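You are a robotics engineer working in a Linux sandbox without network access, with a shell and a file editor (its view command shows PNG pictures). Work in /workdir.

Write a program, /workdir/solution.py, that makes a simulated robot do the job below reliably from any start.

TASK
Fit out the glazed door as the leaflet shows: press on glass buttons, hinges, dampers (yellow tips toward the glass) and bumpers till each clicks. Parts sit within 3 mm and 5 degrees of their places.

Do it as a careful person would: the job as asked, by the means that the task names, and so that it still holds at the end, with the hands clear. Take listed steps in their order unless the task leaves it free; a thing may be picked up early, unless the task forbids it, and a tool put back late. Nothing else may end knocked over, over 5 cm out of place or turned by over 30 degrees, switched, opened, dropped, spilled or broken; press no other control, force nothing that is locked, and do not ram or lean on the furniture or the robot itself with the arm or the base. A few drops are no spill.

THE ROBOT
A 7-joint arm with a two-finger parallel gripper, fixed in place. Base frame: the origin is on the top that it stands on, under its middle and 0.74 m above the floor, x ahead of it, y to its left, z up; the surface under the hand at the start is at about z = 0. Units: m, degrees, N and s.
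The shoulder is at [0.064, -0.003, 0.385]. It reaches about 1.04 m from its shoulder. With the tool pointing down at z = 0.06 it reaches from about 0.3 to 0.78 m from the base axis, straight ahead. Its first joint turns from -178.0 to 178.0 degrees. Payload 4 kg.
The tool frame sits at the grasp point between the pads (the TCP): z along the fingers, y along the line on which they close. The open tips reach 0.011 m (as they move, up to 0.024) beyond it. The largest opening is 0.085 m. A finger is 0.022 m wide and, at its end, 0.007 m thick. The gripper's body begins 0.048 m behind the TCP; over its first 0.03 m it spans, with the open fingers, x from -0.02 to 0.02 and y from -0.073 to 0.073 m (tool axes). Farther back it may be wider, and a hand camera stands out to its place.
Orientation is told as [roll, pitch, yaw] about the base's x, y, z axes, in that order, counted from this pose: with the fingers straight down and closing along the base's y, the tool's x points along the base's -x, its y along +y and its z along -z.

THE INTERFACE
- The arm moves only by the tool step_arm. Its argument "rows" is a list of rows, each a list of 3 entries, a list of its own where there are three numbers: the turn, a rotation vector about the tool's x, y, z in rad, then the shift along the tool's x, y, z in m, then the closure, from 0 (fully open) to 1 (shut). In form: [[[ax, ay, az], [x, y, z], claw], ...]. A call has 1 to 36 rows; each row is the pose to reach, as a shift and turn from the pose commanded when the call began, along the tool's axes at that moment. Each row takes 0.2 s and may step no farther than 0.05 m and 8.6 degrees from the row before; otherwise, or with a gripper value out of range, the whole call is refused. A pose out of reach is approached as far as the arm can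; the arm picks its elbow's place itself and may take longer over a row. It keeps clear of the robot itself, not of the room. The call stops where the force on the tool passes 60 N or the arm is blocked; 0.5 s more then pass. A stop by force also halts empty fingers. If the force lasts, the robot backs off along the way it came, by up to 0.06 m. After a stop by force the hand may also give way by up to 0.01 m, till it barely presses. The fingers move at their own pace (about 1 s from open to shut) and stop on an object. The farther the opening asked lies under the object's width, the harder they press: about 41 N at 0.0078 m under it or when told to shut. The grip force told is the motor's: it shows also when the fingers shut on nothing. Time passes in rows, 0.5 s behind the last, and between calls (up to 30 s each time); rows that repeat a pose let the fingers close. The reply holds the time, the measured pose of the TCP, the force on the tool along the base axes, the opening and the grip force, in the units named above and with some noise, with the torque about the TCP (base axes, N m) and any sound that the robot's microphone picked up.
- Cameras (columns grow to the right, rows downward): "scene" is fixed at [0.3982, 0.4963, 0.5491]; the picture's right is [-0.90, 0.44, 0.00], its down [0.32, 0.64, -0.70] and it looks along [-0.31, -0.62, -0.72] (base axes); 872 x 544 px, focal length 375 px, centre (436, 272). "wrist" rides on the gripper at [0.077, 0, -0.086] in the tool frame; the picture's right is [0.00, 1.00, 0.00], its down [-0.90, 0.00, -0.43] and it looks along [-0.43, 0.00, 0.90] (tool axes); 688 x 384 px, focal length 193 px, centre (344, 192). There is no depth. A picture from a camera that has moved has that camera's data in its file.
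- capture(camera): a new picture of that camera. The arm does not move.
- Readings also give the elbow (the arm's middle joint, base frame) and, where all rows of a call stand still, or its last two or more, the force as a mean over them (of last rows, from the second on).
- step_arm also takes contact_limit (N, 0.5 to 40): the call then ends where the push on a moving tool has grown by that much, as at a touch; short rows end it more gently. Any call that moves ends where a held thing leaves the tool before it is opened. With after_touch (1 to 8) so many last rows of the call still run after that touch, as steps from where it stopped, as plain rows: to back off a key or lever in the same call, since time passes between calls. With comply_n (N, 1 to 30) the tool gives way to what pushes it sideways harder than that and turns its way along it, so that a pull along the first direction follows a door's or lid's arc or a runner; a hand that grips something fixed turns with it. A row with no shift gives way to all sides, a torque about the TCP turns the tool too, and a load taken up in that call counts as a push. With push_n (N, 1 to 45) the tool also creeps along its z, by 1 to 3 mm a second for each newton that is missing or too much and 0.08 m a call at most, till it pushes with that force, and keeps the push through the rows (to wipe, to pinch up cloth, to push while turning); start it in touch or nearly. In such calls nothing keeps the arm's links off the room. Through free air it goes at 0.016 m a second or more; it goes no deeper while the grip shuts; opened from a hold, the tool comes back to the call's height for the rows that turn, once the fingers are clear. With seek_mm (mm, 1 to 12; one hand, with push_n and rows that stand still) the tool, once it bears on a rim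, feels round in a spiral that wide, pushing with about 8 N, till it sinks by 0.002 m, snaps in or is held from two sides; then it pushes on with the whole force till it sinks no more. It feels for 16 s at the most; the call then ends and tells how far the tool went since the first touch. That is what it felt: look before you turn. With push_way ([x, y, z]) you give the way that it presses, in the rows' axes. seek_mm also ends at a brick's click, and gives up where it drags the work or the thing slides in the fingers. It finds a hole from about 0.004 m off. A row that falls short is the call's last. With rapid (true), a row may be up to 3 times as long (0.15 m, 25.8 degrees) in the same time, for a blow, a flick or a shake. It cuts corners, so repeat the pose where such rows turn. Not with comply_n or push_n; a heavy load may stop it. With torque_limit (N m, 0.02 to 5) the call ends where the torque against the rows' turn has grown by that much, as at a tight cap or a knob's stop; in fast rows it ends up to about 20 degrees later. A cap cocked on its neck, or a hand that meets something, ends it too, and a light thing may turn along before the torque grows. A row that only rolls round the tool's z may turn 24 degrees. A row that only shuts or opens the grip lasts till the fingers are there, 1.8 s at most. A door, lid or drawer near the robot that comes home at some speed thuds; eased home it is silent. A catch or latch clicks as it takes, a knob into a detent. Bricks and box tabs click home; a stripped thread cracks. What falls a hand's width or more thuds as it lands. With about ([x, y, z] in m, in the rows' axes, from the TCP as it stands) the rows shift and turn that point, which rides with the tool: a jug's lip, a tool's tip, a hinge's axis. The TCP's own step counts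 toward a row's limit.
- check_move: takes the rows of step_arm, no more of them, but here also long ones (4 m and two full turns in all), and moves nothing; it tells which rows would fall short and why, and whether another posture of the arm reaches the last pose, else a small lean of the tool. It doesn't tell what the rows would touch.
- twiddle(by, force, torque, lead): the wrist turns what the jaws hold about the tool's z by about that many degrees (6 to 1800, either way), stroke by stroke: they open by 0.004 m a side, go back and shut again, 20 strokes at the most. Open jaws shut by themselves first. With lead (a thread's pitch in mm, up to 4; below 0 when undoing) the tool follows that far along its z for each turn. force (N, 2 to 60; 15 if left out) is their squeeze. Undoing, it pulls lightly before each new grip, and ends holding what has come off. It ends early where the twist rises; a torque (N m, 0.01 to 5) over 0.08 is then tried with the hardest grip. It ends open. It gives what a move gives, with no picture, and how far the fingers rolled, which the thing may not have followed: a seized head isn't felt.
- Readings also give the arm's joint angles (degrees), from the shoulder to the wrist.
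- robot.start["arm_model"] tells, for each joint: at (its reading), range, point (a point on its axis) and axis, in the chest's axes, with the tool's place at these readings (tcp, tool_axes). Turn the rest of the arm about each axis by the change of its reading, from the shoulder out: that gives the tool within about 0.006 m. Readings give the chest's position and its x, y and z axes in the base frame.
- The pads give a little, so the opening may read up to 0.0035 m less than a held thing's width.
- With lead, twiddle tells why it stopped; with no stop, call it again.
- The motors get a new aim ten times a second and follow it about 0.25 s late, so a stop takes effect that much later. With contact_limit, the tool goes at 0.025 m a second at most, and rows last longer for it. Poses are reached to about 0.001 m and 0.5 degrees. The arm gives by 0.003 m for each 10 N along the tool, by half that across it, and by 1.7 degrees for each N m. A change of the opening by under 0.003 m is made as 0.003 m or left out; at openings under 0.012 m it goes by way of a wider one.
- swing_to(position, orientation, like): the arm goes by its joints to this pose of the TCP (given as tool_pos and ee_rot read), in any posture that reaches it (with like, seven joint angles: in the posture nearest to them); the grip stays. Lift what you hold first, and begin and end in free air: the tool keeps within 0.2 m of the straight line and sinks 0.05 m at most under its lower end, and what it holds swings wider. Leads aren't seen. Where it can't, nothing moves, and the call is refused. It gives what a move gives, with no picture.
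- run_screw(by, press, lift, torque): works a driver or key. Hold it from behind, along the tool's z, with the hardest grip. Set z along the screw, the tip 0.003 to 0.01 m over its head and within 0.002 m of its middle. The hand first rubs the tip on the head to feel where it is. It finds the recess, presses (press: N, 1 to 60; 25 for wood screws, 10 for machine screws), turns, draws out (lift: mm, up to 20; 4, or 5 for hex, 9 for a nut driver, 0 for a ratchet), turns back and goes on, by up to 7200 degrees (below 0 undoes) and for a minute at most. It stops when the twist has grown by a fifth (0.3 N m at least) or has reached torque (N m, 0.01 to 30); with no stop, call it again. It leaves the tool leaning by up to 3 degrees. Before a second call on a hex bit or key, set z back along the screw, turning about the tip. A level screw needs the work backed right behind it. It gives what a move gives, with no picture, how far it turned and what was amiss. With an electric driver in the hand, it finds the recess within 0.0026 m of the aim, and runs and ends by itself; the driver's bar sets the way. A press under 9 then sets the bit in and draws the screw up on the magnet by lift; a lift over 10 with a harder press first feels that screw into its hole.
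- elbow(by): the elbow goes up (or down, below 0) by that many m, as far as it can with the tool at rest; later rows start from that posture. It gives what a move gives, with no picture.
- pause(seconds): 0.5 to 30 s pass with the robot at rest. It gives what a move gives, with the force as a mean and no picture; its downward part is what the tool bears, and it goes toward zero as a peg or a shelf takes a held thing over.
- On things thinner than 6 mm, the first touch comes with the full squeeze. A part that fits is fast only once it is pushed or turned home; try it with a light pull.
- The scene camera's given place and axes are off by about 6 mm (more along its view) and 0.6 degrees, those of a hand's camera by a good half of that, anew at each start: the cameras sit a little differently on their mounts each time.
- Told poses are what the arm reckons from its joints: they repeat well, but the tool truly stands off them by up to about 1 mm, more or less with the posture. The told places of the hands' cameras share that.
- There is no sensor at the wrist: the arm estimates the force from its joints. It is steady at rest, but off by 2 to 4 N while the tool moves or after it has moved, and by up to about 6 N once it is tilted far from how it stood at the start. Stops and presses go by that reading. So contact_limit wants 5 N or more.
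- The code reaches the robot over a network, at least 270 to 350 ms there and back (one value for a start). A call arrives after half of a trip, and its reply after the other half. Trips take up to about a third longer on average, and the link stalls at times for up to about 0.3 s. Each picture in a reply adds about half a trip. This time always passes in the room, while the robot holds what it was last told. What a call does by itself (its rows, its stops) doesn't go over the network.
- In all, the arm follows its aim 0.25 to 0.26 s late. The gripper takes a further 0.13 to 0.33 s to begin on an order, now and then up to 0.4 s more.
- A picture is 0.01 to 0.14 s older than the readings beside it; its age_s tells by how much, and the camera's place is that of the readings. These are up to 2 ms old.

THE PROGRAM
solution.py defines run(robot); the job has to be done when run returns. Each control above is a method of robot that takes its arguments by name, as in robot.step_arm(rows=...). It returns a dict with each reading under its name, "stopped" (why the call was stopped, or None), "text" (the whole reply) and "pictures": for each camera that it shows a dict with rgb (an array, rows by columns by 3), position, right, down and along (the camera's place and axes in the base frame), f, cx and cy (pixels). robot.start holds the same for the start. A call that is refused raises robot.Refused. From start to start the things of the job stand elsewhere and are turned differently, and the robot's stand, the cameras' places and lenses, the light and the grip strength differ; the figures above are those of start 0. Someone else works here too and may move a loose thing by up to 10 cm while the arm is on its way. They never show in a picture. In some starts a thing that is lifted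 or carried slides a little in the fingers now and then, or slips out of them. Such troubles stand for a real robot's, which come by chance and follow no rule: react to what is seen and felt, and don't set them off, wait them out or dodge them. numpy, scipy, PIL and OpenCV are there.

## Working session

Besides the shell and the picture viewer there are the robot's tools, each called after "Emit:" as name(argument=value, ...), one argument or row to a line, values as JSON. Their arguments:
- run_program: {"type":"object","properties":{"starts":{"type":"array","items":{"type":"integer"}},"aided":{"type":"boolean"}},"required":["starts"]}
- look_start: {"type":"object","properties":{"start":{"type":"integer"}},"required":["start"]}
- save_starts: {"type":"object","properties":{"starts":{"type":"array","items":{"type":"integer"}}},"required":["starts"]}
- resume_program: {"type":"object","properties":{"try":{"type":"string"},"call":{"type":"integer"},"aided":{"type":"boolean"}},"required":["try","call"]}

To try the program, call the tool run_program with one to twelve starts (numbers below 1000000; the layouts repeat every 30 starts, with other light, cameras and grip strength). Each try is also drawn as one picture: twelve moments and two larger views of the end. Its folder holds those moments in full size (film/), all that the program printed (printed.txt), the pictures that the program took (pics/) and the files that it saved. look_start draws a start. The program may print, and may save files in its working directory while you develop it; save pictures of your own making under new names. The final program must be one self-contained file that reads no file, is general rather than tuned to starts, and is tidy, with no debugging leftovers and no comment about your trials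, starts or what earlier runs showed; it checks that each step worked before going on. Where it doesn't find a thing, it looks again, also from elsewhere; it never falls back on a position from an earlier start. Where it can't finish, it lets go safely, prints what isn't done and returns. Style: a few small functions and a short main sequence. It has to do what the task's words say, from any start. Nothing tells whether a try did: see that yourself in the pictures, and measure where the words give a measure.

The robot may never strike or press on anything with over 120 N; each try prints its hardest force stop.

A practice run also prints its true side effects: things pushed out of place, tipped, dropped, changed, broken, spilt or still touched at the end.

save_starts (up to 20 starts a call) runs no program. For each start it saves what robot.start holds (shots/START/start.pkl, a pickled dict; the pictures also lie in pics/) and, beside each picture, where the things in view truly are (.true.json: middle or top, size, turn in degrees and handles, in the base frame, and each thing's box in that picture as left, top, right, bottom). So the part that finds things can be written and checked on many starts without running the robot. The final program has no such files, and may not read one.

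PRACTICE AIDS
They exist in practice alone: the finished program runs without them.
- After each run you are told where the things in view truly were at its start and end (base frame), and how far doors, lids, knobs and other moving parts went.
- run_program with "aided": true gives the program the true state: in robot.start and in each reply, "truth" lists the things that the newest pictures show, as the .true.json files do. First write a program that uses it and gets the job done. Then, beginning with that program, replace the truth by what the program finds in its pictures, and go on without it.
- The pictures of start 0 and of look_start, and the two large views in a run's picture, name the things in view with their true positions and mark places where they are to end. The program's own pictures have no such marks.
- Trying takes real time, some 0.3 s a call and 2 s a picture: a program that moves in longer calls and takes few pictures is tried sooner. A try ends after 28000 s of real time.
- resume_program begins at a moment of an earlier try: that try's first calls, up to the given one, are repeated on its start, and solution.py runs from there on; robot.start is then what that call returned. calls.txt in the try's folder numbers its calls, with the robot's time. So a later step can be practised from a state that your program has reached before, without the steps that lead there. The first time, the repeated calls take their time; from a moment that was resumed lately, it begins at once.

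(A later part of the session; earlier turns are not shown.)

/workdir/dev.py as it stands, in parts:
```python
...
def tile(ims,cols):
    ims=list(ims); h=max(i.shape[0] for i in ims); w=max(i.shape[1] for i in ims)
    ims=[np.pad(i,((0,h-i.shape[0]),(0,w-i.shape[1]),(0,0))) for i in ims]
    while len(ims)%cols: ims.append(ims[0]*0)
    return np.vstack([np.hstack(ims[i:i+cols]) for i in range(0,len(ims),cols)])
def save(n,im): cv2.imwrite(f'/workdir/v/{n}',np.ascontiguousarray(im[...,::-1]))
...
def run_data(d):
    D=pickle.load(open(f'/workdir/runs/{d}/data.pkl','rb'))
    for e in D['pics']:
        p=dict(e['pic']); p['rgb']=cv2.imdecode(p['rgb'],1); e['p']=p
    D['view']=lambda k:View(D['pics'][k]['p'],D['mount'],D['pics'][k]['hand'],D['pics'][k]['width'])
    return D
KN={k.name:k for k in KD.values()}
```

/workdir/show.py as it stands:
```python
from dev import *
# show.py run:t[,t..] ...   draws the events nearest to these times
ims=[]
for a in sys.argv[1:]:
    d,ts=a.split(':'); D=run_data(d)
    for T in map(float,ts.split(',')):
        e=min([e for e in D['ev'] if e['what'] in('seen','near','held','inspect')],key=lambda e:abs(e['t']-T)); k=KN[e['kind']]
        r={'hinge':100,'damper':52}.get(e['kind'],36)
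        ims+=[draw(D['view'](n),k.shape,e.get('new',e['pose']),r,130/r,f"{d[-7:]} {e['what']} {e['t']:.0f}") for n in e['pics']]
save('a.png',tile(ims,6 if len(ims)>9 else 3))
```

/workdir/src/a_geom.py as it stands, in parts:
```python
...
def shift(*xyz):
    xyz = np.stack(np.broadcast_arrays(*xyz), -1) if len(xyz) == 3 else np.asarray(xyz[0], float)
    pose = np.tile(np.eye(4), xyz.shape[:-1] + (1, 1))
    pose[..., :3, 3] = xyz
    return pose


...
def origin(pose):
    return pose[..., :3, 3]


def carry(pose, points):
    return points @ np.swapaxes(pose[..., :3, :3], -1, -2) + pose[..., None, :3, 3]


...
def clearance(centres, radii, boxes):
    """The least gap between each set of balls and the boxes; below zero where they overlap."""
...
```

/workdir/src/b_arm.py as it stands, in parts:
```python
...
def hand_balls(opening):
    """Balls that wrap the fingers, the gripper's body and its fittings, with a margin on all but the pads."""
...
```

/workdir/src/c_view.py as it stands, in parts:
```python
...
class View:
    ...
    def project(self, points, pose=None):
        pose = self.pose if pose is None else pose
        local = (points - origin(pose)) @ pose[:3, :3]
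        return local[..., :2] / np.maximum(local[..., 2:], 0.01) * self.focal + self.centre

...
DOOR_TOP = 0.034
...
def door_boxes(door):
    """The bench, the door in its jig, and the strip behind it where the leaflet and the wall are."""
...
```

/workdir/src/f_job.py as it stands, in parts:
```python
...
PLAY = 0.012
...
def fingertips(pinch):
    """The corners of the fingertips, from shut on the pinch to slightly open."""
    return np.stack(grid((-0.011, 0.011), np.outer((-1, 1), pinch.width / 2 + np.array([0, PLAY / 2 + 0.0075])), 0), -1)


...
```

```bash
cd /workdir && cut -c1-200 runs/025_start1/log.txt | sed -n '151,260p' | grep -v "plan \|seen damper\|stopped in row" | head -60; echo ------; cut -c1-190 runs/025_start9/log.txt | grep -v "plan seat inf" | head -130; python show.py 025_start1:908,920
```

```text
[1700 c921 r777]   ! pick the fingers met something beside the damper
[1700 c921 r777]   ! install a damper could not be fitted
[1700 c921 r777] GAVE UP a damper could not be fitted
[1717 c933 r784] seen bumper [ 0.436 -0.492  0.006] tilt 90 score 0.61 err [ 0.6  0.5 -1. ] true tilt 90 yaw 171.0
[1745 c948 r797]   TEST DROP at [ 0.46  -0.317  0.078]
[1748 c950 r798]   ! bring test drop
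[1765 c961 r804] seen bumper [ 0.45  -0.327  0.021] tilt 71 score 0.22 err [18.  11.5 11.6] true tilt 180 yaw -2.0
[1772 c967 r807]   scan 2
[1783 c974 r813] seen bumper [ 0.432 -0.339  0.008] tilt 180 score 0.5 err [-0.3  0.1 -1. ] true tilt 180 yaw -2.0
[1793 c981 r818] seen bumper [ 0.357 -0.407  0.015] tilt 71 score 0.28 err [-75.2 -67.9   5.6] true tilt 180 yaw -2.0
[1802 c988 r823] seen bumper [ 0.393 -0.298  0.034] tilt 73 score 0.31 err [-38.8  40.5  25.5] true tilt 180 yaw -2.0
[1840 c1014 r836]   scan 8
[1855 c1021 r846] seen bumper [ 0.199 -0.227  0.044] tilt 18 score 0.29 err [ 46.  117.4  36.6] true tilt 90 yaw -136.0
[1866 c1028 r851] seen bumper [ 0.506 -0.137  0.036] tilt 88 score 0.23 
[1879 c1036 r855] seen bumper [ 0.153 -0.343  0.006] tilt 90 score 0.63 err [ 0.1  0.7 -1. ] true tilt 90 yaw -136.0
[1897 c1043 r861]   ! pick the fingers met something beside the bumper
[1916 c1055 r869] seen bumper [ 0.153 -0.343  0.006] tilt 90 score 0.57 err [ 0.1  0.7 -1. ] true tilt 90 yaw -136.0
[1934 c1062 r875]   ! pick the fingers met something beside the bumper
[1954 c1074 r881] seen bumper [ 0.153 -0.343  0.006] tilt 90 score 0.58 err [ 0.1  0.6 -1. ] true tilt 90 yaw -136.0
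[1972 c1081 r888]   ! pick the fingers met something beside the bumper
[1991 c1093 r894] seen bumper [ 0.153 -0.343  0.006] tilt 90 score 0.57 err [ 0.3  0.7 -1. ] true tilt 90 yaw -136.0
[2008 c1100 r899]   ! pick the fingers met something beside the bumper
[2028 c1112 r906] seen bumper [ 0.153 -0.343  0.006] tilt 90 score 0.58 err [ 0.2  0.7 -1. ] true tilt 90 yaw -136.0
[2046 c1119 r912]   ! pick the fingers met something beside the bumper
[2065 c1131 r919] seen bumper [ 0.153 -0.343  0.006] tilt 90 score 0.58 err [ 0.2  0.7 -1. ] true tilt 90 yaw -136.0
[2083 c1138 r925]   ! pick the fingers met something beside the bumper
[2103 c1150 r932] seen bumper [ 0.153 -0.343  0.006] tilt 90 score 0.57 err [ 0.1  0.6 -1. ] true tilt 90 yaw -136.0
[2119 c1157 r937]   ! pick the fingers met something beside the bumper
[2140 c1169 r943] seen bumper [ 0.153 -0.343  0.006] tilt 90 score 0.58 err [ 0.3  0.7 -1. ] true tilt 90 yaw -136.0
[2156 c1176 r948]   ! pick the fingers met something beside the bumper
[2176 c1188 r954] seen bumper [ 0.153 -0.343  0.006] tilt 90 score 0.58 err [ 0.2  0.6 -1. ] true tilt 90 yaw -136.0
[2193 c1195 r959]   ! pick the fingers met something beside the bumper
[2193 c1195 r959]   ! install a bumper could not be fitted
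[2193 c1195 r959] GAVE UP a bumper could not be fitted
[2212 c1207 r965] seen bumper [ 0.153 -0.343  0.006] tilt 90 score 0.58 err [ 0.2  0.8 -1. ] true tilt 90 yaw -136.0
[2230 c1214 r970]   ! pick the fingers met something beside the bumper
[2250 c1226 r977] seen bumper [ 0.153 -0.343  0.006] tilt 90 score 0.58 err [ 0.1  0.6 -1. ] true tilt 90 yaw -136.0
[2266 c1233 r982]   ! pick the fingers met something beside the bumper
[2286 c1245 r992] seen bumper [ 0.153 -0.343  0.006] tilt 90 score 0.58 err [ 0.1  0.6 -1. ] true tilt 90 yaw -136.0
[2303 c1252 r998]   ! pick the fingers met something beside the bumper
[2322 c1264 r1005] seen bumper [ 0.153 -0.343  0.006] tilt 90 score 0.58 err [ 0.3  0.6 -1. ] true tilt 90 yaw -136.0
[2340 c1271 r1010]   ! pick the fingers met something beside the bumper
[2359 c1283 r1016] seen bumper [ 0.153 -0.343  0.006] tilt 90 score 0.58 err [ 0.2  0.7 -1. ] true tilt 90 yaw -136.0
[2376 c1290 r1022]   ! pick the fingers met something beside the bumper
[2395 c1302 r1028] seen bumper [ 0.153 -0.343  0.006] tilt 90 score 0.58 err [ 0.2  0.6 -1. ] true tilt 90 yaw -136.0
[2413 c1309 r1034]   ! pick the fingers met something beside the bumper
[2432 c1321 r1040] seen bumper [ 0.153 -0.343  0.006] tilt 90 score 0.58 err [ 0.1  0.6 -1. ] true tilt 90 yaw -136.0
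[2449 c1328 r1046]   ! pick the fingers met something beside the bumper
[2470 c1340 r1052] seen bumper [ 0.153 -0.343  0.006] tilt 90 score 0.58 err [ 0.1  0.6 -1. ] true tilt 90 yaw -136.0
[2487 c1347 r1058]   ! pick the fingers met something beside the bumper
[2506 c1359 r1064] seen bumper [ 0.153 -0.343  0.006] tilt 90 score 0.57 err [ 0.2  0.7 -1. ] true tilt 90 yaw -136.0
[2523 c1366 r1070]   ! pick the fingers met something beside the bumper
[2542 c1378 r1076] seen bumper [ 0.153 -0.343  0.006] tilt 90 score 0.57 err [ 0.1  0.8 -1.1] true tilt 90 yaw -136.0
[2559 c1385 r1082]   ! pick the fingers met something beside the bumper
[2559 c1385 r1082]   ! install a bumper could not be fitted
[2559 c1385 r1082] GAVE UP a bumper could not be fitted
------
[40 c19 r20] door [ 0.359 -0.1    0.033] -89.99 [ 0.001  0.005  0.002  0.007 -0.002  0.004]
[193 c107 r92] survey [('button', 476, -490, 0.9), ('button', 420, -362, 0.89), ('button', 71, -408, 0.88), ('button', 387, -574, 0.88), ('damper', 523, 200, 0.72), ('damper', 432, 184, 0.69
[226 c115 r104] seen hinge [0.147 0.343 0.012] tilt 8 score 0.52 err [-1.3 -0.9 -1.1] true tilt 6 yaw 64.0
[226 c115 r105]   plan seat 2.4 leans 7 15 grip [  0.  -37.8   4.2]
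[251 c128 r116]   TEST DROP at [ 0.334 -0.076  0.086]
[254 c130 r117]   ! bring test drop
[268 c140 r125] seen hinge [ 0.336 -0.077  0.043] tilt 13 score 0.34 err [-0.8  0.3 -1.5] true tilt 13 yaw -31.0
[276 c146 r129]   scan 2
[307 c164 r146]   scan 6
[332 c175 r163] seen hinge [0.338 0.245 0.018] tilt 13 score 0.45 err [-2.4 -0.1 -0.9] true tilt 13 yaw 86.0
[332 c175 r164]   plan seat 2.3 leans 2 15 grip [  0.  -37.8   4.2]
[362 c190 r178]   held w 0.0159 top 0.096  err [ 1.3  1.  -1.2] true tilt 1 yaw -90.0 my tilt 0
[368 c194 r181]   lowered [ 0.4  0.1 11.1 -0.1 -0.2 -0.3] stopped in row 4: the force on
[371 c195 r183]   push 14 {'seek_mm': 5} F 3.4 w 0.0159  it sank and bears again, or  [-0.3  1.2  0.7  0.7  0.6  0.1]
[373 c196 r184]   push 22  F 22.9 w 0.0159   [-0.2  1.3  0.1  0.5  0.4 -0. ]
[374 c197 r186]   push 32  F 29.1 w 0.0159  snap [-0.4  1.5 -0.7  0.3  0.5 -0. ]
[379 c199 r187] DONE hinge
[536 c288 r276] survey [('button', 476, -490, 0.89), ('button', 386, -574, 0.88), ('button', 71, -408, 0.88), ('button', 421, -363, 0.86), ('damper', 523, 198, 0.67), ('damper', 432, 185, 0.
[536 c288 r276]   ! locate no hinge was found
[536 c288 r276] GAVE UP no hinge was found
[579 c300 r291] seen damper [0.523 0.2   0.009] tilt 0 score 0.64 err [-0.7  0.1 -1.2] true tilt 0 yaw -8.0
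[579 c300 r291]   plan seat 1.8 leans 15 15 grip [ 0.  -1.9 -1.2]
[612 c318 r304]   TEST DROP at [ 0.389 -0.127  0.086]
[614 c320 r306]   ! bring test drop
[628 c330 r313] seen damper [ 0.395 -0.125  0.043] tilt 6 score 0.41 err [-0.9 -0.1 -0.6] true tilt 0 yaw -54.0
[638 c336 r317]   scan 2
[678 c357 r336]   scan 7
[706 c367 r361] seen damper [0.432 0.184 0.009] tilt 0 score 0.63 err [-1.6 -0.9 -1.3] true tilt 0 yaw 149.0
[706 c367 r362]   plan seat 2.5 leans 25 25 grip [ 0.  -3.2 -0.8]
[746 c387 r378]   held w 0.0224 top 0.101  err [ 0.9 -0.  -1.2] true tilt 0 yaw -90.0 my tilt 0
[749 c389 r380]   lowered [-0.1 -0.3  0.3 -0.1 -0.2  0.2] None
[751 c390 r381]   push 22  F 22.0 w 0.0224   [-0.2  0.1 -1.  -0.1  0.1  0.1]
[753 c391 r382]   push 32  F 30.7 w 0.0224   [-0.1 -0.  -1.1 -0.3 -0.1  0. ]
[755 c392 r383]   push 42  F 24.7 w 0.0224   [ 0.   0.3 -7.9 -0.7 -0.2  0.1]
[763 c398 r388]   lowered [ 0.2  3.4 -0.6 -0.1 -0.2 -0.3] None
[765 c399 r389]   push 22  F 19.4 w 0.0224  snap [-0.1  4.  -7.8 -0.6 -0.2 -0.3]
[768 c401 r390] DONE damper
[768 c401 r390]   ! locate survey budget
[768 c401 r390] GAVE UP survey budget
[784 c412 r396] seen bumper [ 0.163 -0.491  0.006] tilt 90 score 0.67 err [-0.8  0.5 -1. ] true tilt 90 yaw -174.0
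[784 c412 r397]   plan seat 7.2 leans 20 70 grip [-0.  -2.   5.5]
[812 c426 r407]   TEST DROP at [ 0.237 -0.459  0.071]
[815 c428 r408]   ! bring test drop
[829 c438 r414] seen bumper [ 0.241 -0.455  0.026] tilt 180 score 0.15 err [-13.7 -30.5   2. ] true tilt 71 yaw 152.0
[836 c444 r417]   scan 2
[848 c451 r424] seen bumper [ 0.255 -0.424  0.024] tilt 71 score 0.63 err [-0.4  0.6 -0.5] true tilt 71 yaw 152.0
[848 c451 r428]   plan seat 3.7 leans 11 60 grip [0.  5.9 8.2]
[885 c467 r441]   held w 0.0132 top 0.079  err [0.8 2.  0.7] true tilt 1 yaw -3.0 my tilt 0
[892 c472 r443]   lowered [ 0.1 -0.5 10.6  0.2 -0.2 -0. ] stopped in row 4: the force on
[899 c473 r447]   push 14 {'seek_mm': 5} F 2.2 w 0.0135  it sank and bears again, or snap [1.1 2.5 2.3 1.2 0.  0.2]
[902 c475 r448] DONE bumper
[919 c486 r454] seen bumper [ 0.323 -0.353  0.006] tilt 90 score 0.66 err [-0.4  0.9 -1. ] true tilt 90 yaw -118.0
[919 c486 r456]   plan seat 6.4 leans 15 75 grip [-0.  -2.9 10. ]
[966 c507 r473]   TEST DROP at [0.474 0.041 0.081]
[968 c509 r474]   ! bring test drop
[983 c519 r480] seen bumper [0.459 0.035 0.037] tilt 8 score 0.51 err [-2.9 -3.1 -3. ] true tilt 71 yaw 135.0
[983 c519 r480]   plan seat 0.4 leans 0 0 grip [ 0.   0.  -0.5]
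[1003 c533 r487]   held w 0.0173 top 0.096  err [-1.  -1.1 -4. ] true tilt 78 yaw 142.0 my tilt 0
[1011 c538 r490]   lowered [ 0.2  0.4  2.7  0.3 -0.3  0.1] None
[1012 c539 r491]   push 22  F 21.3 w 0.0175   [ 0.5  0.3  0.7  0.3 -0.3  0.1]
[1014 c540 r492]   push 32  F 30.0 w 0.0149   [ 0.2  0.1  0.6  0.2 -0.  -0. ]
[1016 c541 r493]   push 42  F 41.3 w 0.0149   [ 0.2  0.1  0.6  0.2 -0.  -0. ]
[1031 c551 r498]   inspect 0.56 [ 4.6  2.2  4.2  2.7 -3.1 -0.1] err [-2.1  2.1 -6.9] true tilt 66 yaw 174.0
[1040 c558 r502] seen bumper [0.479 0.068 0.04 ] tilt 71 score 0.65 err [-1.6 -0.1  0.5] true tilt 66 yaw 174.0
[1040 c558 r506]   plan seat 3.5 leans 16 55 grip [-0.  -5.5  8.3]
[1064 c570 r514]   ! bring the part has left the fingers
[1064 c571 r515]     swing_to heard None stopped the held thing left the tool; the commanded pose is now the measured one w 0.0
[1075 c578 r518]   scan 2
[1087 c585 r525] seen bumper [0.386 0.096 0.032] tilt 71 score 0.23 err [-223.2  -57.3   25.6] true tilt 71 yaw -148.0
[1099 c592 r529] seen bumper [ 0.505 -0.065  0.034] tilt 72 score 0.27 err [-104.  -217.6   28.1] true tilt 71 yaw -148.0
[1114 c602 r534] seen bumper [0.384 0.174 0.006] tilt 90 score 0.2 err [-225.1   20.7   -0. ] true tilt 71 yaw -148.0
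[1150 c625 r547]   scan 6
[1164 c632 r556] seen bumper [ 0.41  -0.113  0.043] tilt 0 score 0.42 err [-70.  156.8   8.9] true tilt 0 yaw -3.0
[1174 c639 r560] seen bumper [ 0.337 -0.039  0.041] tilt 71 score 0.3 err [-272.1 -191.6   34.7] true tilt 71 yaw -148.0
[1184 c646 r565] seen bumper [ 0.339 -0.04   0.041] tilt 90 score 0.31 err [-269.6 -192.5   35.1] true tilt 71 yaw -148.0
[1195 c653 r569] seen bumper [ 0.289 -0.485  0.015] tilt 71 score 0.29 err [-319.8 -638.     8.6] true tilt 71 yaw -148.0
[1204 c659 r572]   scan 2
[1216 c666 r580] seen bumper [ 0.256 -0.485  0.015] tilt 71 score 0.27 err [-352.8 -637.6    8.6] true tilt 71 yaw -148.0
[1250 c687 r592]   scan 7
[1265 c694 r603] seen bumper [ 0.376 -0.3    0.034] tilt 0 score 0.31 err [-103.7  -30.2    0. ] true tilt 0 yaw -3.0
[1275 c701 r607] seen bumper [ 0.325 -0.296  0.035] tilt 94 score 0.32 err [-155.2  -26.3    1.5] true tilt 0 yaw -3.0
[1285 c708 r612] seen bumper [ 0.301 -0.485  0.015] tilt 90 score 0.3 err [-308.4 -638.4    9. ] true tilt 71 yaw -148.0
[1296 c715 r617] seen bumper [ 0.354 -0.485  0.016] tilt 57 score 0.23 err [-254.9 -638.    10.4] true tilt 71 yaw -148.0
[1296 c715 r617]   plan seat 0.9 leans 5 5 grip [0.  0.3 0. ]
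[1307 c723 r622]     step_arm heard None stopped stopped in row 2: the force on the tool changed by as much as was asked; the commanded pos w 0.0259
[1312 c724 r622]   ! pick the fingers met something beside the bumper
[1325 c734 r628] seen bumper [ 0.411 -0.114  0.043] tilt 0 score 0.47 err [-68.7 155.6   9. ] true tilt 0 yaw -3.0
[1332 c740 r631]   scan 2
[1343 c747 r637] seen bumper [ 0.336 -0.039  0.041] tilt 71 score 0.34 err [-272.7 -192.1   34.6] true tilt 71 yaw -148.0
[1390 c771 r653]   scan 7
[1407 c780 r663] seen bumper [ 0.215 -0.22   0.041] tilt 71 score 0.34 err [-394.1 -372.8   34.6] true tilt 71 yaw -148.0
[1420 c789 r668] seen bumper [ 0.177 -0.2    0.045] tilt 71 score 0.21 err [-432.2 -352.8   38.6] true tilt 71 yaw -148.0
[1433 c797 r673] seen bumper [0.507 0.059 0.031] tilt 20 score 0.17 err [-102.3  -93.9   25.1] true tilt 71 yaw -148.0
[1441 c803 r676]   scan 2
[1451 c810 r682] seen bumper [ 0.504 -0.065  0.032] tilt 90 score 0.29 err [-104.7 -218.3   26. ] true tilt 71 yaw -148.0
[1465 c818 r687] seen bumper [0.381 0.099 0.023] tilt 0 score 0.19 err [-227.8  -54.1   17. ] true tilt 71 yaw -148.0
[1476 c825 r691] seen bumper [ 0.366 -0.057  0.041] tilt 90 score 0.28 err [-242.7 -210.2   35.1] true tilt 71 yaw -148.0
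[1517 c851 r704]   scan 7
[1532 c858 r713] seen bumper [ 0.311 -0.116  0.043] tilt 180 score 0.32 err [-298.1 -268.8   37. ] true tilt 71 yaw -148.0
[1542 c865 r718] seen bumper [0.257 0.021 0.041] tilt 90 score 0.35 err [-352.1 -132.4   35. ] true tilt 71 yaw -148.0
[1552 c872 r723] seen bumper [0.255 0.006 0.041] tilt 90 score 0.32 err [-354.4 -146.7   35. ] true tilt 71 yaw -148.0
[1552 c872 r723]   plan seat 0.7 leans 0 0 grip [ 0.   0.  -0.5]
[1561 c879 r726]     step_arm heard None stopped stopped in row 2: the force on the tool changed by as much as was asked; the commanded pos w 0.0259
[1565 c880 r727]   ! pick the fingers met something beside the bumper
[1579 c890 r732] seen bumper [ 0.411 -0.114  0.043] tilt 0 score 0.46 err [-68.9 155.6   9. ] true tilt 0 yaw -3.0
[1587 c896 r735]   scan 2
[1596 c903 r741] seen bumper [ 0.338 -0.043  0.041] tilt 90 score 0.33 err [-271.1 -195.5   35.1] true tilt 71 yaw -148.0
[1606 c910 r745] seen bumper [ 0.332 -0.089  0.041] tilt 90 score 0.32 err [-277.  -242.1   35. ] true tilt 71 yaw -148.0
[1643 c931 r758]   scan 6
[1656 c938 r765] seen bumper [0.248 0.018 0.043] tilt 0 score 0.3 err [-360.9 -134.7   37. ] true tilt 71 yaw -148.0
[1656 c938 r766]   plan seat 0.7 leans 0 0 grip [ 0.   0.  -0.5]
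[1666 c945 r769]     step_arm heard None stopped stopped in row 2: the force on the tool changed by as much as was asked; the commanded pos w 0.0265
[1671 c946 r769]   ! pick the fingers met something beside the bumper
[1684 c956 r774] seen bumper [ 0.41  -0.111  0.043] tilt 0 score 0.51 err [-70.4 158.5   9. ] true tilt 0 yaw -3.0
[1684 c956 r775]   plan seat 0.7 leans 0 0 grip [ 0.   0.  -0.5]
[1690 c961 r777]     step_arm heard None stopped stopped in row 2: the force on the tool changed by as much as was asked; the commanded pos w 0.0265
[1694 c962 r778]   ! pick the fingers met something beside the bumper
[1707 c972 r783] seen bumper [ 0.409 -0.112  0.043] tilt 0 score 0.5 err [-70.6 158.4   9. ] true tilt 0 yaw -3.0
[1707 c972 r783]   plan seat 0.7 leans 0 0 grip [ 0.   0.  -0.5]
[1713 c977 r786]     step_arm heard None stopped stopped in row 3: the force on the tool changed by as much as was asked; the commanded pos w 0.0267
[1718 c978 r787]   ! pick the fingers met something beside the bumper
[1731 c988 r792] seen bumper [ 0.409 -0.112  0.043] tilt 0 score 0.5 err [-70.7 158.5   9. ] true tilt 0 yaw -3.0
[1739 c994 r795]   scan 2
[1749 c1001 r801] seen bumper [ 0.334 -0.085  0.041] tilt 90 score 0.29 err [-146.   185.4    7. ] true tilt 0 yaw -3.0
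[1759 c1008 r806] seen bumper [ 0.338 -0.042  0.041] tilt 90 score 0.3 err [-270.6 -194.7   35. ] true tilt 71 yaw -148.0
[1800 c1031 r820]   scan 7
[1814 c1038 r830] seen bumper [ 0.185 -0.197  0.047] tilt 180 score 0.24 err [-424.3 -349.7   41. ] true tilt 71 yaw -148.0
[1824 c1045 r834] seen bumper [ 0.334 -0.079  0.05 ] tilt 20 score 0.28 err [-274.7 -231.8   44. ] true tilt 71 yaw -148.0
[1824 c1045 r835]   plan seat 0.7 leans 0 0 grip [ 0.   0.  -0.5]
[1832 c1052 r838]     step_arm heard None stopped stopped in row 2: the force on the tool changed by as much as was asked; the commanded pos w 0.0265
```

View /workdir/v/a.png

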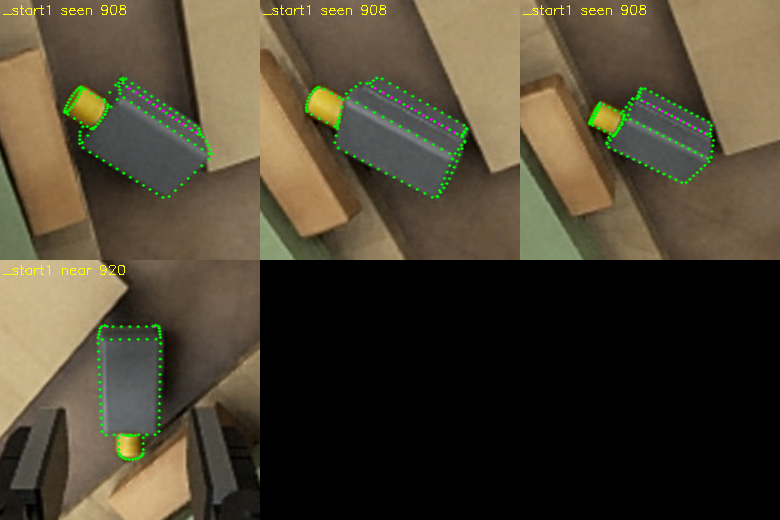

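```bash
cd /workdir && sed -n '486,492p;1039,1045p' runs/025_start1/calls.txt; cat e1.py; python - <<'E'
from dev import *
D=run_data('025_start1')
for T in (908,1879):
    e=min([e for e in D['ev'] if e['what']=='near'],key=lambda e:abs(e['t']-T-8)); p=D['pics'][e['pics'][0]]
    print(e['t'],e['kind'],origin(e['pose']),origin(p['hand']),p['hand'][:3,:3]); print([ (t['name'],t['centre'],t['yaw']) for t in p['truth']])
    save(f'n{T}.png',cv2.resize(D['view'](e['pics'][0]).rgb,None,fx=1.5,fy=1.5))
E
```

```text
486 914.0 s step_arm
487 918.5 s swing_to
488 919.9 s step_arm
489 920.2 s capture
490 922.3 s step_arm
491 923.5 s step_arm
492 925.5 s swing_to
1039 1891.2 s swing_to
1040 1892.6 s step_arm
1041 1892.9 s capture
1042 1895.5 s step_arm
1043 1896.9 s step_arm
1044 1899.0 s swing_to
1045 1901.7 s swing_to

import pickle
def run(robot):
    arm=Arm(robot); arm.closure=1.0
    D=pickle.load(open('/workdir/runs/019_start1/data.pkl','rb')); door=D['door']
    held=inverse(arm.pose)@[e for e in D['ev'] if e['what']=='held' and e['kind']=='damper'][0]['pose']
    seat=door@SEATS[6][1]
    def tr():
        r=robot.capture(camera='wrist'); T={n:min([t for t in r['truth'] if n in t['name']],key=lambda t:distance(t['centre'],origin(seat))) for n in('damper','cup hinge')}
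        return [(t['centre'],t.get('tilt'),t['yaw']) for t in T.values()]
    for dy in DYS:
        H=seat@shift(0,dy*MM,0.008)@inverse(held); arm.move(H); arm.settle(H)
        arm.stay(6,push_n=20,push_way=(-arm.pose[2,:3]).tolist())
        print(dy,arm.reply.get('heard'),arm.force,(origin(inverse(seat)@arm.pose@held)*1e3).round(1),tr())
        if arm.clicks: break
        arm.move(H)
    let_go(arm,backed(arm.pose)); print(tr())
DYS=(-13,-11,-10,-9,-8,-7,-6,-5,-4,-3)
919.9 damper [0.371 0.139 0.01 ] [0.381 0.129 0.052] [[ 0.77   0.609 -0.189]
 [ 0.637 -0.725  0.262]
 [ 0.023 -0.322 -0.946]]
[('glass button', [0.2, -0.479, 0.018], 9.0), ('glass button', [0.33, -0.543, 0.01], -114.0), ('glass button', [0.533, -0.393, 0.01], 6.0), ('glass button', [0.455, -0.347, 0.01], -37.0), ('cup hinge', [0.222, 0.016, 0.049], 89.0), ('cup hinge', [0.212, -0.218, 0.037], -89.0), ('clip-on damper', [0.388, 0.283, 0.018], 165.0), ('clip-on damper', [0.368, 0.135, 0.013], 130.0), ('hinge board', [0.285, 0.235, 0.012], -90.0), ('glazed door', [0.36, -0.101, 0.025], -89.0), ('leaflet', [0.657, -0.127, 0.133], -91.0)]
1892.6 bumper [ 0.153 -0.343  0.006] [ 0.169 -0.329  0.047] [[ 0.703  0.686 -0.185]
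 [ 0.663 -0.727 -0.179]
 [-0.257  0.003 -0.966]]
[('glass button', [0.2, -0.479, 0.018], 9.0), ('glass button', [0.33, -0.543, 0.01], -114.0), ('glass button', [0.533, -0.393, 0.01], 6.0), ('glass button', [0.455, -0.347, 0.01], -37.0), ('cup hinge', [0.222, 0.016, 0.049], 89.0), ('cup hinge', [0.212, -0.218, 0.037], -89.0), ('clip-on damper', [0.479, 0.006, 0.044], 80.0), ('clip-on damper', [0.368, 0.135, 0.013], 130.0), ('door bumper', [0.153, -0.344, 0.007], -136.0), ('peg block', [0.272, -0.419, 0.009], -88.0), ('glazed door', [0.36, -0.101, 0.025], -89.0)]
```

```bash
cd /workdir && ls runs/025_start1/pics | head -5; ls runs/025_start1/pics | wc -l; grep -n "stopped in row" runs/025_start1/log.txt | sed -n '1,3p' ; sed -n '/1879 c1036/,/1897/p' runs/025_start1/log.txt; python - <<'E'
from dev import *
D=run_data('025_start1')
for T in (908,1879):
    e=min([e for e in D['ev'] if e['what']=='near'],key=lambda e:abs(e['t']-T-8)); p=D['pics'][e['pics'][0]]
    g=p['hand']@shift(0,0,.045); pin=KN[e['kind']].pinches[0]
    print(carry(g,fingertips(pin))*1e3, 'table', D['door'][2,3]-DOOR_TOP, p['width'])
    pl=[x for x in D['ev'] if x['what']=='plan' and x['t']<=e['t']][-1]
    c,r=hand_balls(pin.width+PLAY); C=carry(g,c)
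    for i,b in enumerate(pl['boxes']):
        cl=clearance(C,r,[b])
        if cl<.01: print(i,cl,origin(b[0]),b[1])
E
```

```text
000_scene.json
000_scene.png
000_wrist.json
000_wrist.png
004_wrist.json
664
12:[310 c168 r145]     step_arm heard None stopped stopped in row 5: the held thing left the tool; the commanded pose is now the measured one w 0.0
19:[369 c206 r176]   lowered [ 0.2  0.2 11.5 -0.1 -0.1 -0. ] stopped in row 4: the force on
27:[421 c229 r209]     step_arm heard None stopped stopped in row 2: the held thing left the tool; the commanded pose is now the measured one w 0.0352
[1879 c1036 r855] seen bumper [ 0.153 -0.343  0.006] tilt 90 score 0.63 err [ 0.1  0.7 -1. ] true tilt 90 yaw -136.0
[1879 c1036 r857]   plan seat 6.3 leans 15 75 grip [-0.  -3.2  9.1]
[1893 c1042 r861]     step_arm heard None stopped stopped in row 2: the force on the tool changed by as much as was asked; the commanded pos w 0.026
[1897 c1043 r861]   ! pick the fingers met something beside the bumper
[[357.006 141.702  12.446]
 [348.784 151.486  16.796]
 [370.405 125.758   5.358]
 [378.627 115.974   1.009]
 [373.953 155.722  12.945]
 [365.731 165.506  17.295]
 [387.352 139.778   5.857]
 [395.574 129.994   1.508]] table -0.001332120337362963 0.0345Traceback (most recent call last):
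  File "<stdin>", line 7, in <module>
KeyError: 't'
```

View /workdir/v/n1879.png

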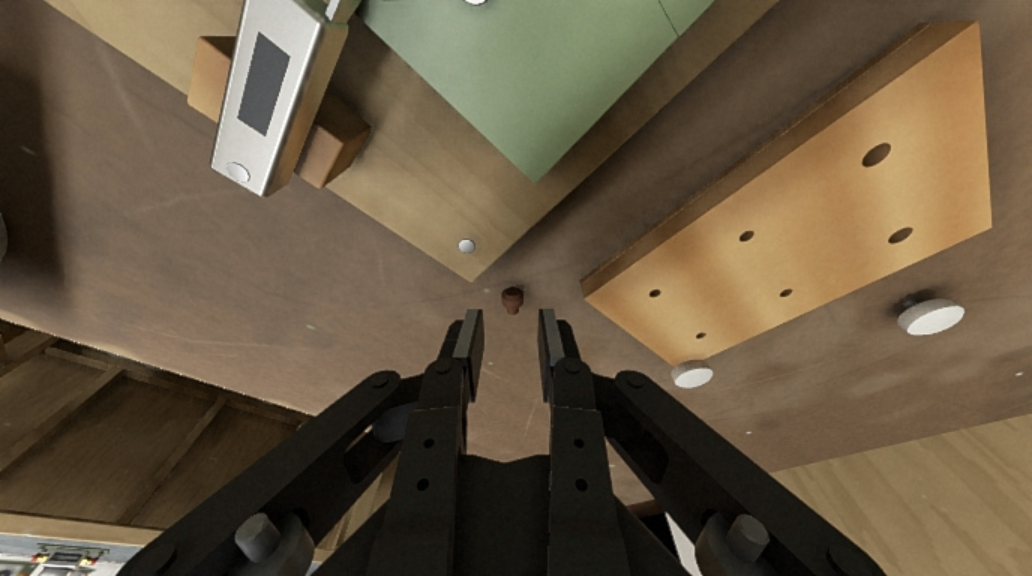

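```bash
cd /workdir && cat >> dev.py <<'E'
def draw_boxes(v,boxes,sc=2,col=(0,255,255)):
    im=cv2.resize(v.rgb,None,fx=sc,fy=sc,interpolation=cv2.INTER_CUBIC)
    for pose,half in boxes:
        if half.max()>.5: continue
        C=np.array(list(product((-1,1),repeat=3)))
        for a in range(8):
            for b in range(a):
                if (C[a]!=C[b]).sum()==1:
                    P=carry(pose,np.linspace(C[a],C[b],60)*half); P=P[((P-origin(v.pose))@v.pose[:3,2])>.02]
                    for p in (v.project(P)+.5)*sc-.5: cv2.circle(im,tuple(np.round(np.clip(p,-9999,9999)*16).astype(int)),10,col,-1,cv2.LINE_AA,4)
    return im
E
python - <<'E'
from dev import *
D=run_data('025_start1'); ims=[]
for T in (908,1879):
    e=min([e for e in D['ev'] if e['what']=='near'],key=lambda e:abs(e['t']-T-8)); p=D['pics'][e['pics'][0]]; v=D['view'](e['pics'][0])
    g=p['hand']@shift(0,0,.045); pin=KN[e['kind']].pinches[0]
    sv=[x for x in D['ev'] if x['what']=='survey'][-1]; B=door_boxes(D['door'])+sv['boards']
    c,r=hand_balls(pin.width+PLAY); C=carry(g,c)
    for i,b in enumerate(B):
        cl=clearance(C,r,[b])
        if cl<.01: print(T,i,cl,origin(b[0]),b[1])
    im=draw_boxes(v,B,3)
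    for q in (v.project(carry(g,fingertips(pin)))+.5)*3-.5: cv2.circle(im,tuple(np.round(q).astype(int)),3,(255,0,0),-1)
    ims.append(im[250:850,600:1450])
save('a.png',tile(ims,2))
E
```

```text
908 0 0.0026978028594009046 [ 0.36  -0.099 -0.051] [1.5  1.   0.05]
908 1 0.0013408059504174128 [ 0.335 -0.099  0.006] [0.212 0.187 0.007]
908 2 0.005267836410470541 [ 0.36  -0.099  0.016] [0.19  0.14  0.017]
908 3 0.00036578907973466943 [ 0.36  -0.099  0.014] [0.208 0.032 0.015]
908 12 0.008523173781030138 [0.285 0.235 0.003] [0.076 0.111 0.004]
1879 0 0.0019154701701510355 [ 0.36  -0.099 -0.051] [1.5  1.   0.05]
1879 1 0.0023104230751291597 [ 0.335 -0.099  0.006] [0.212 0.187 0.007]
```

View /workdir/v/a.png

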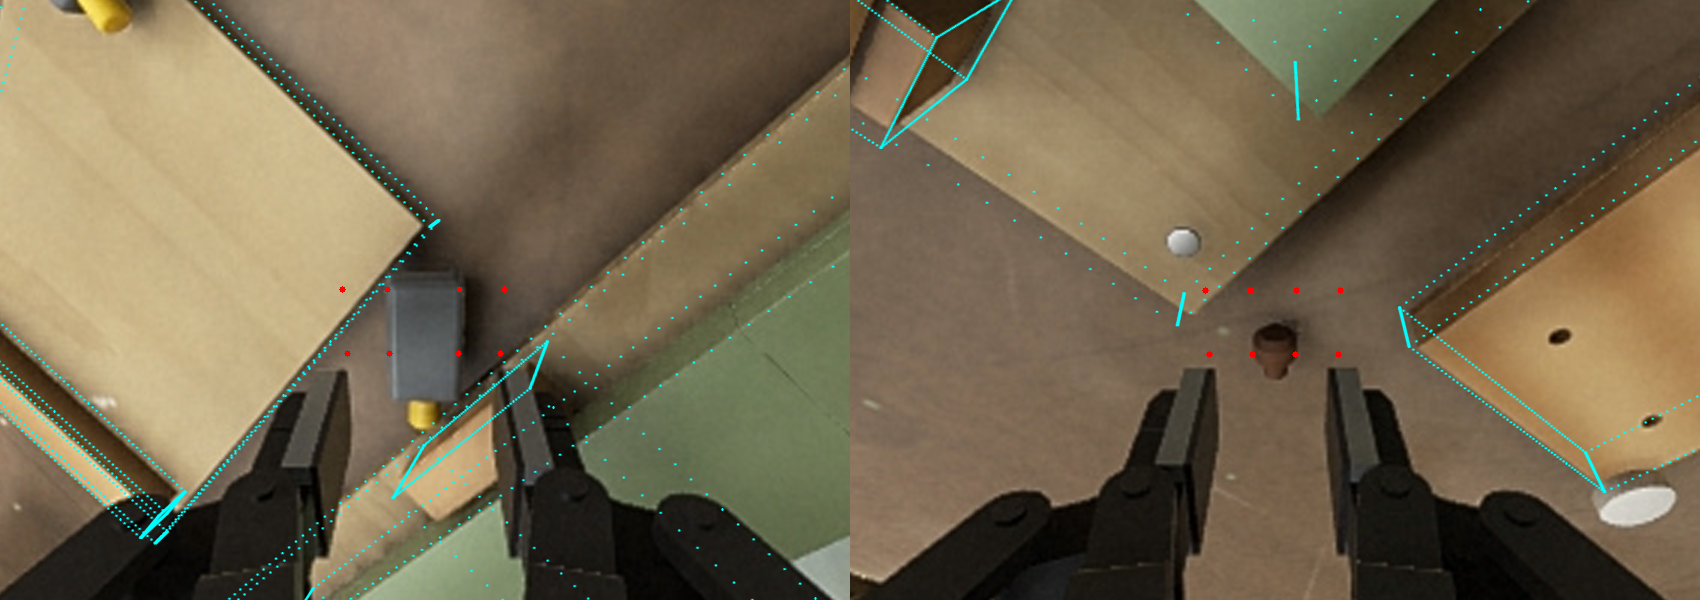

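```bash
cd /workdir && python show.py 025_start9:268,628,983,1164,1040 025_start1:694,666,815
```

```text
(no output)
```

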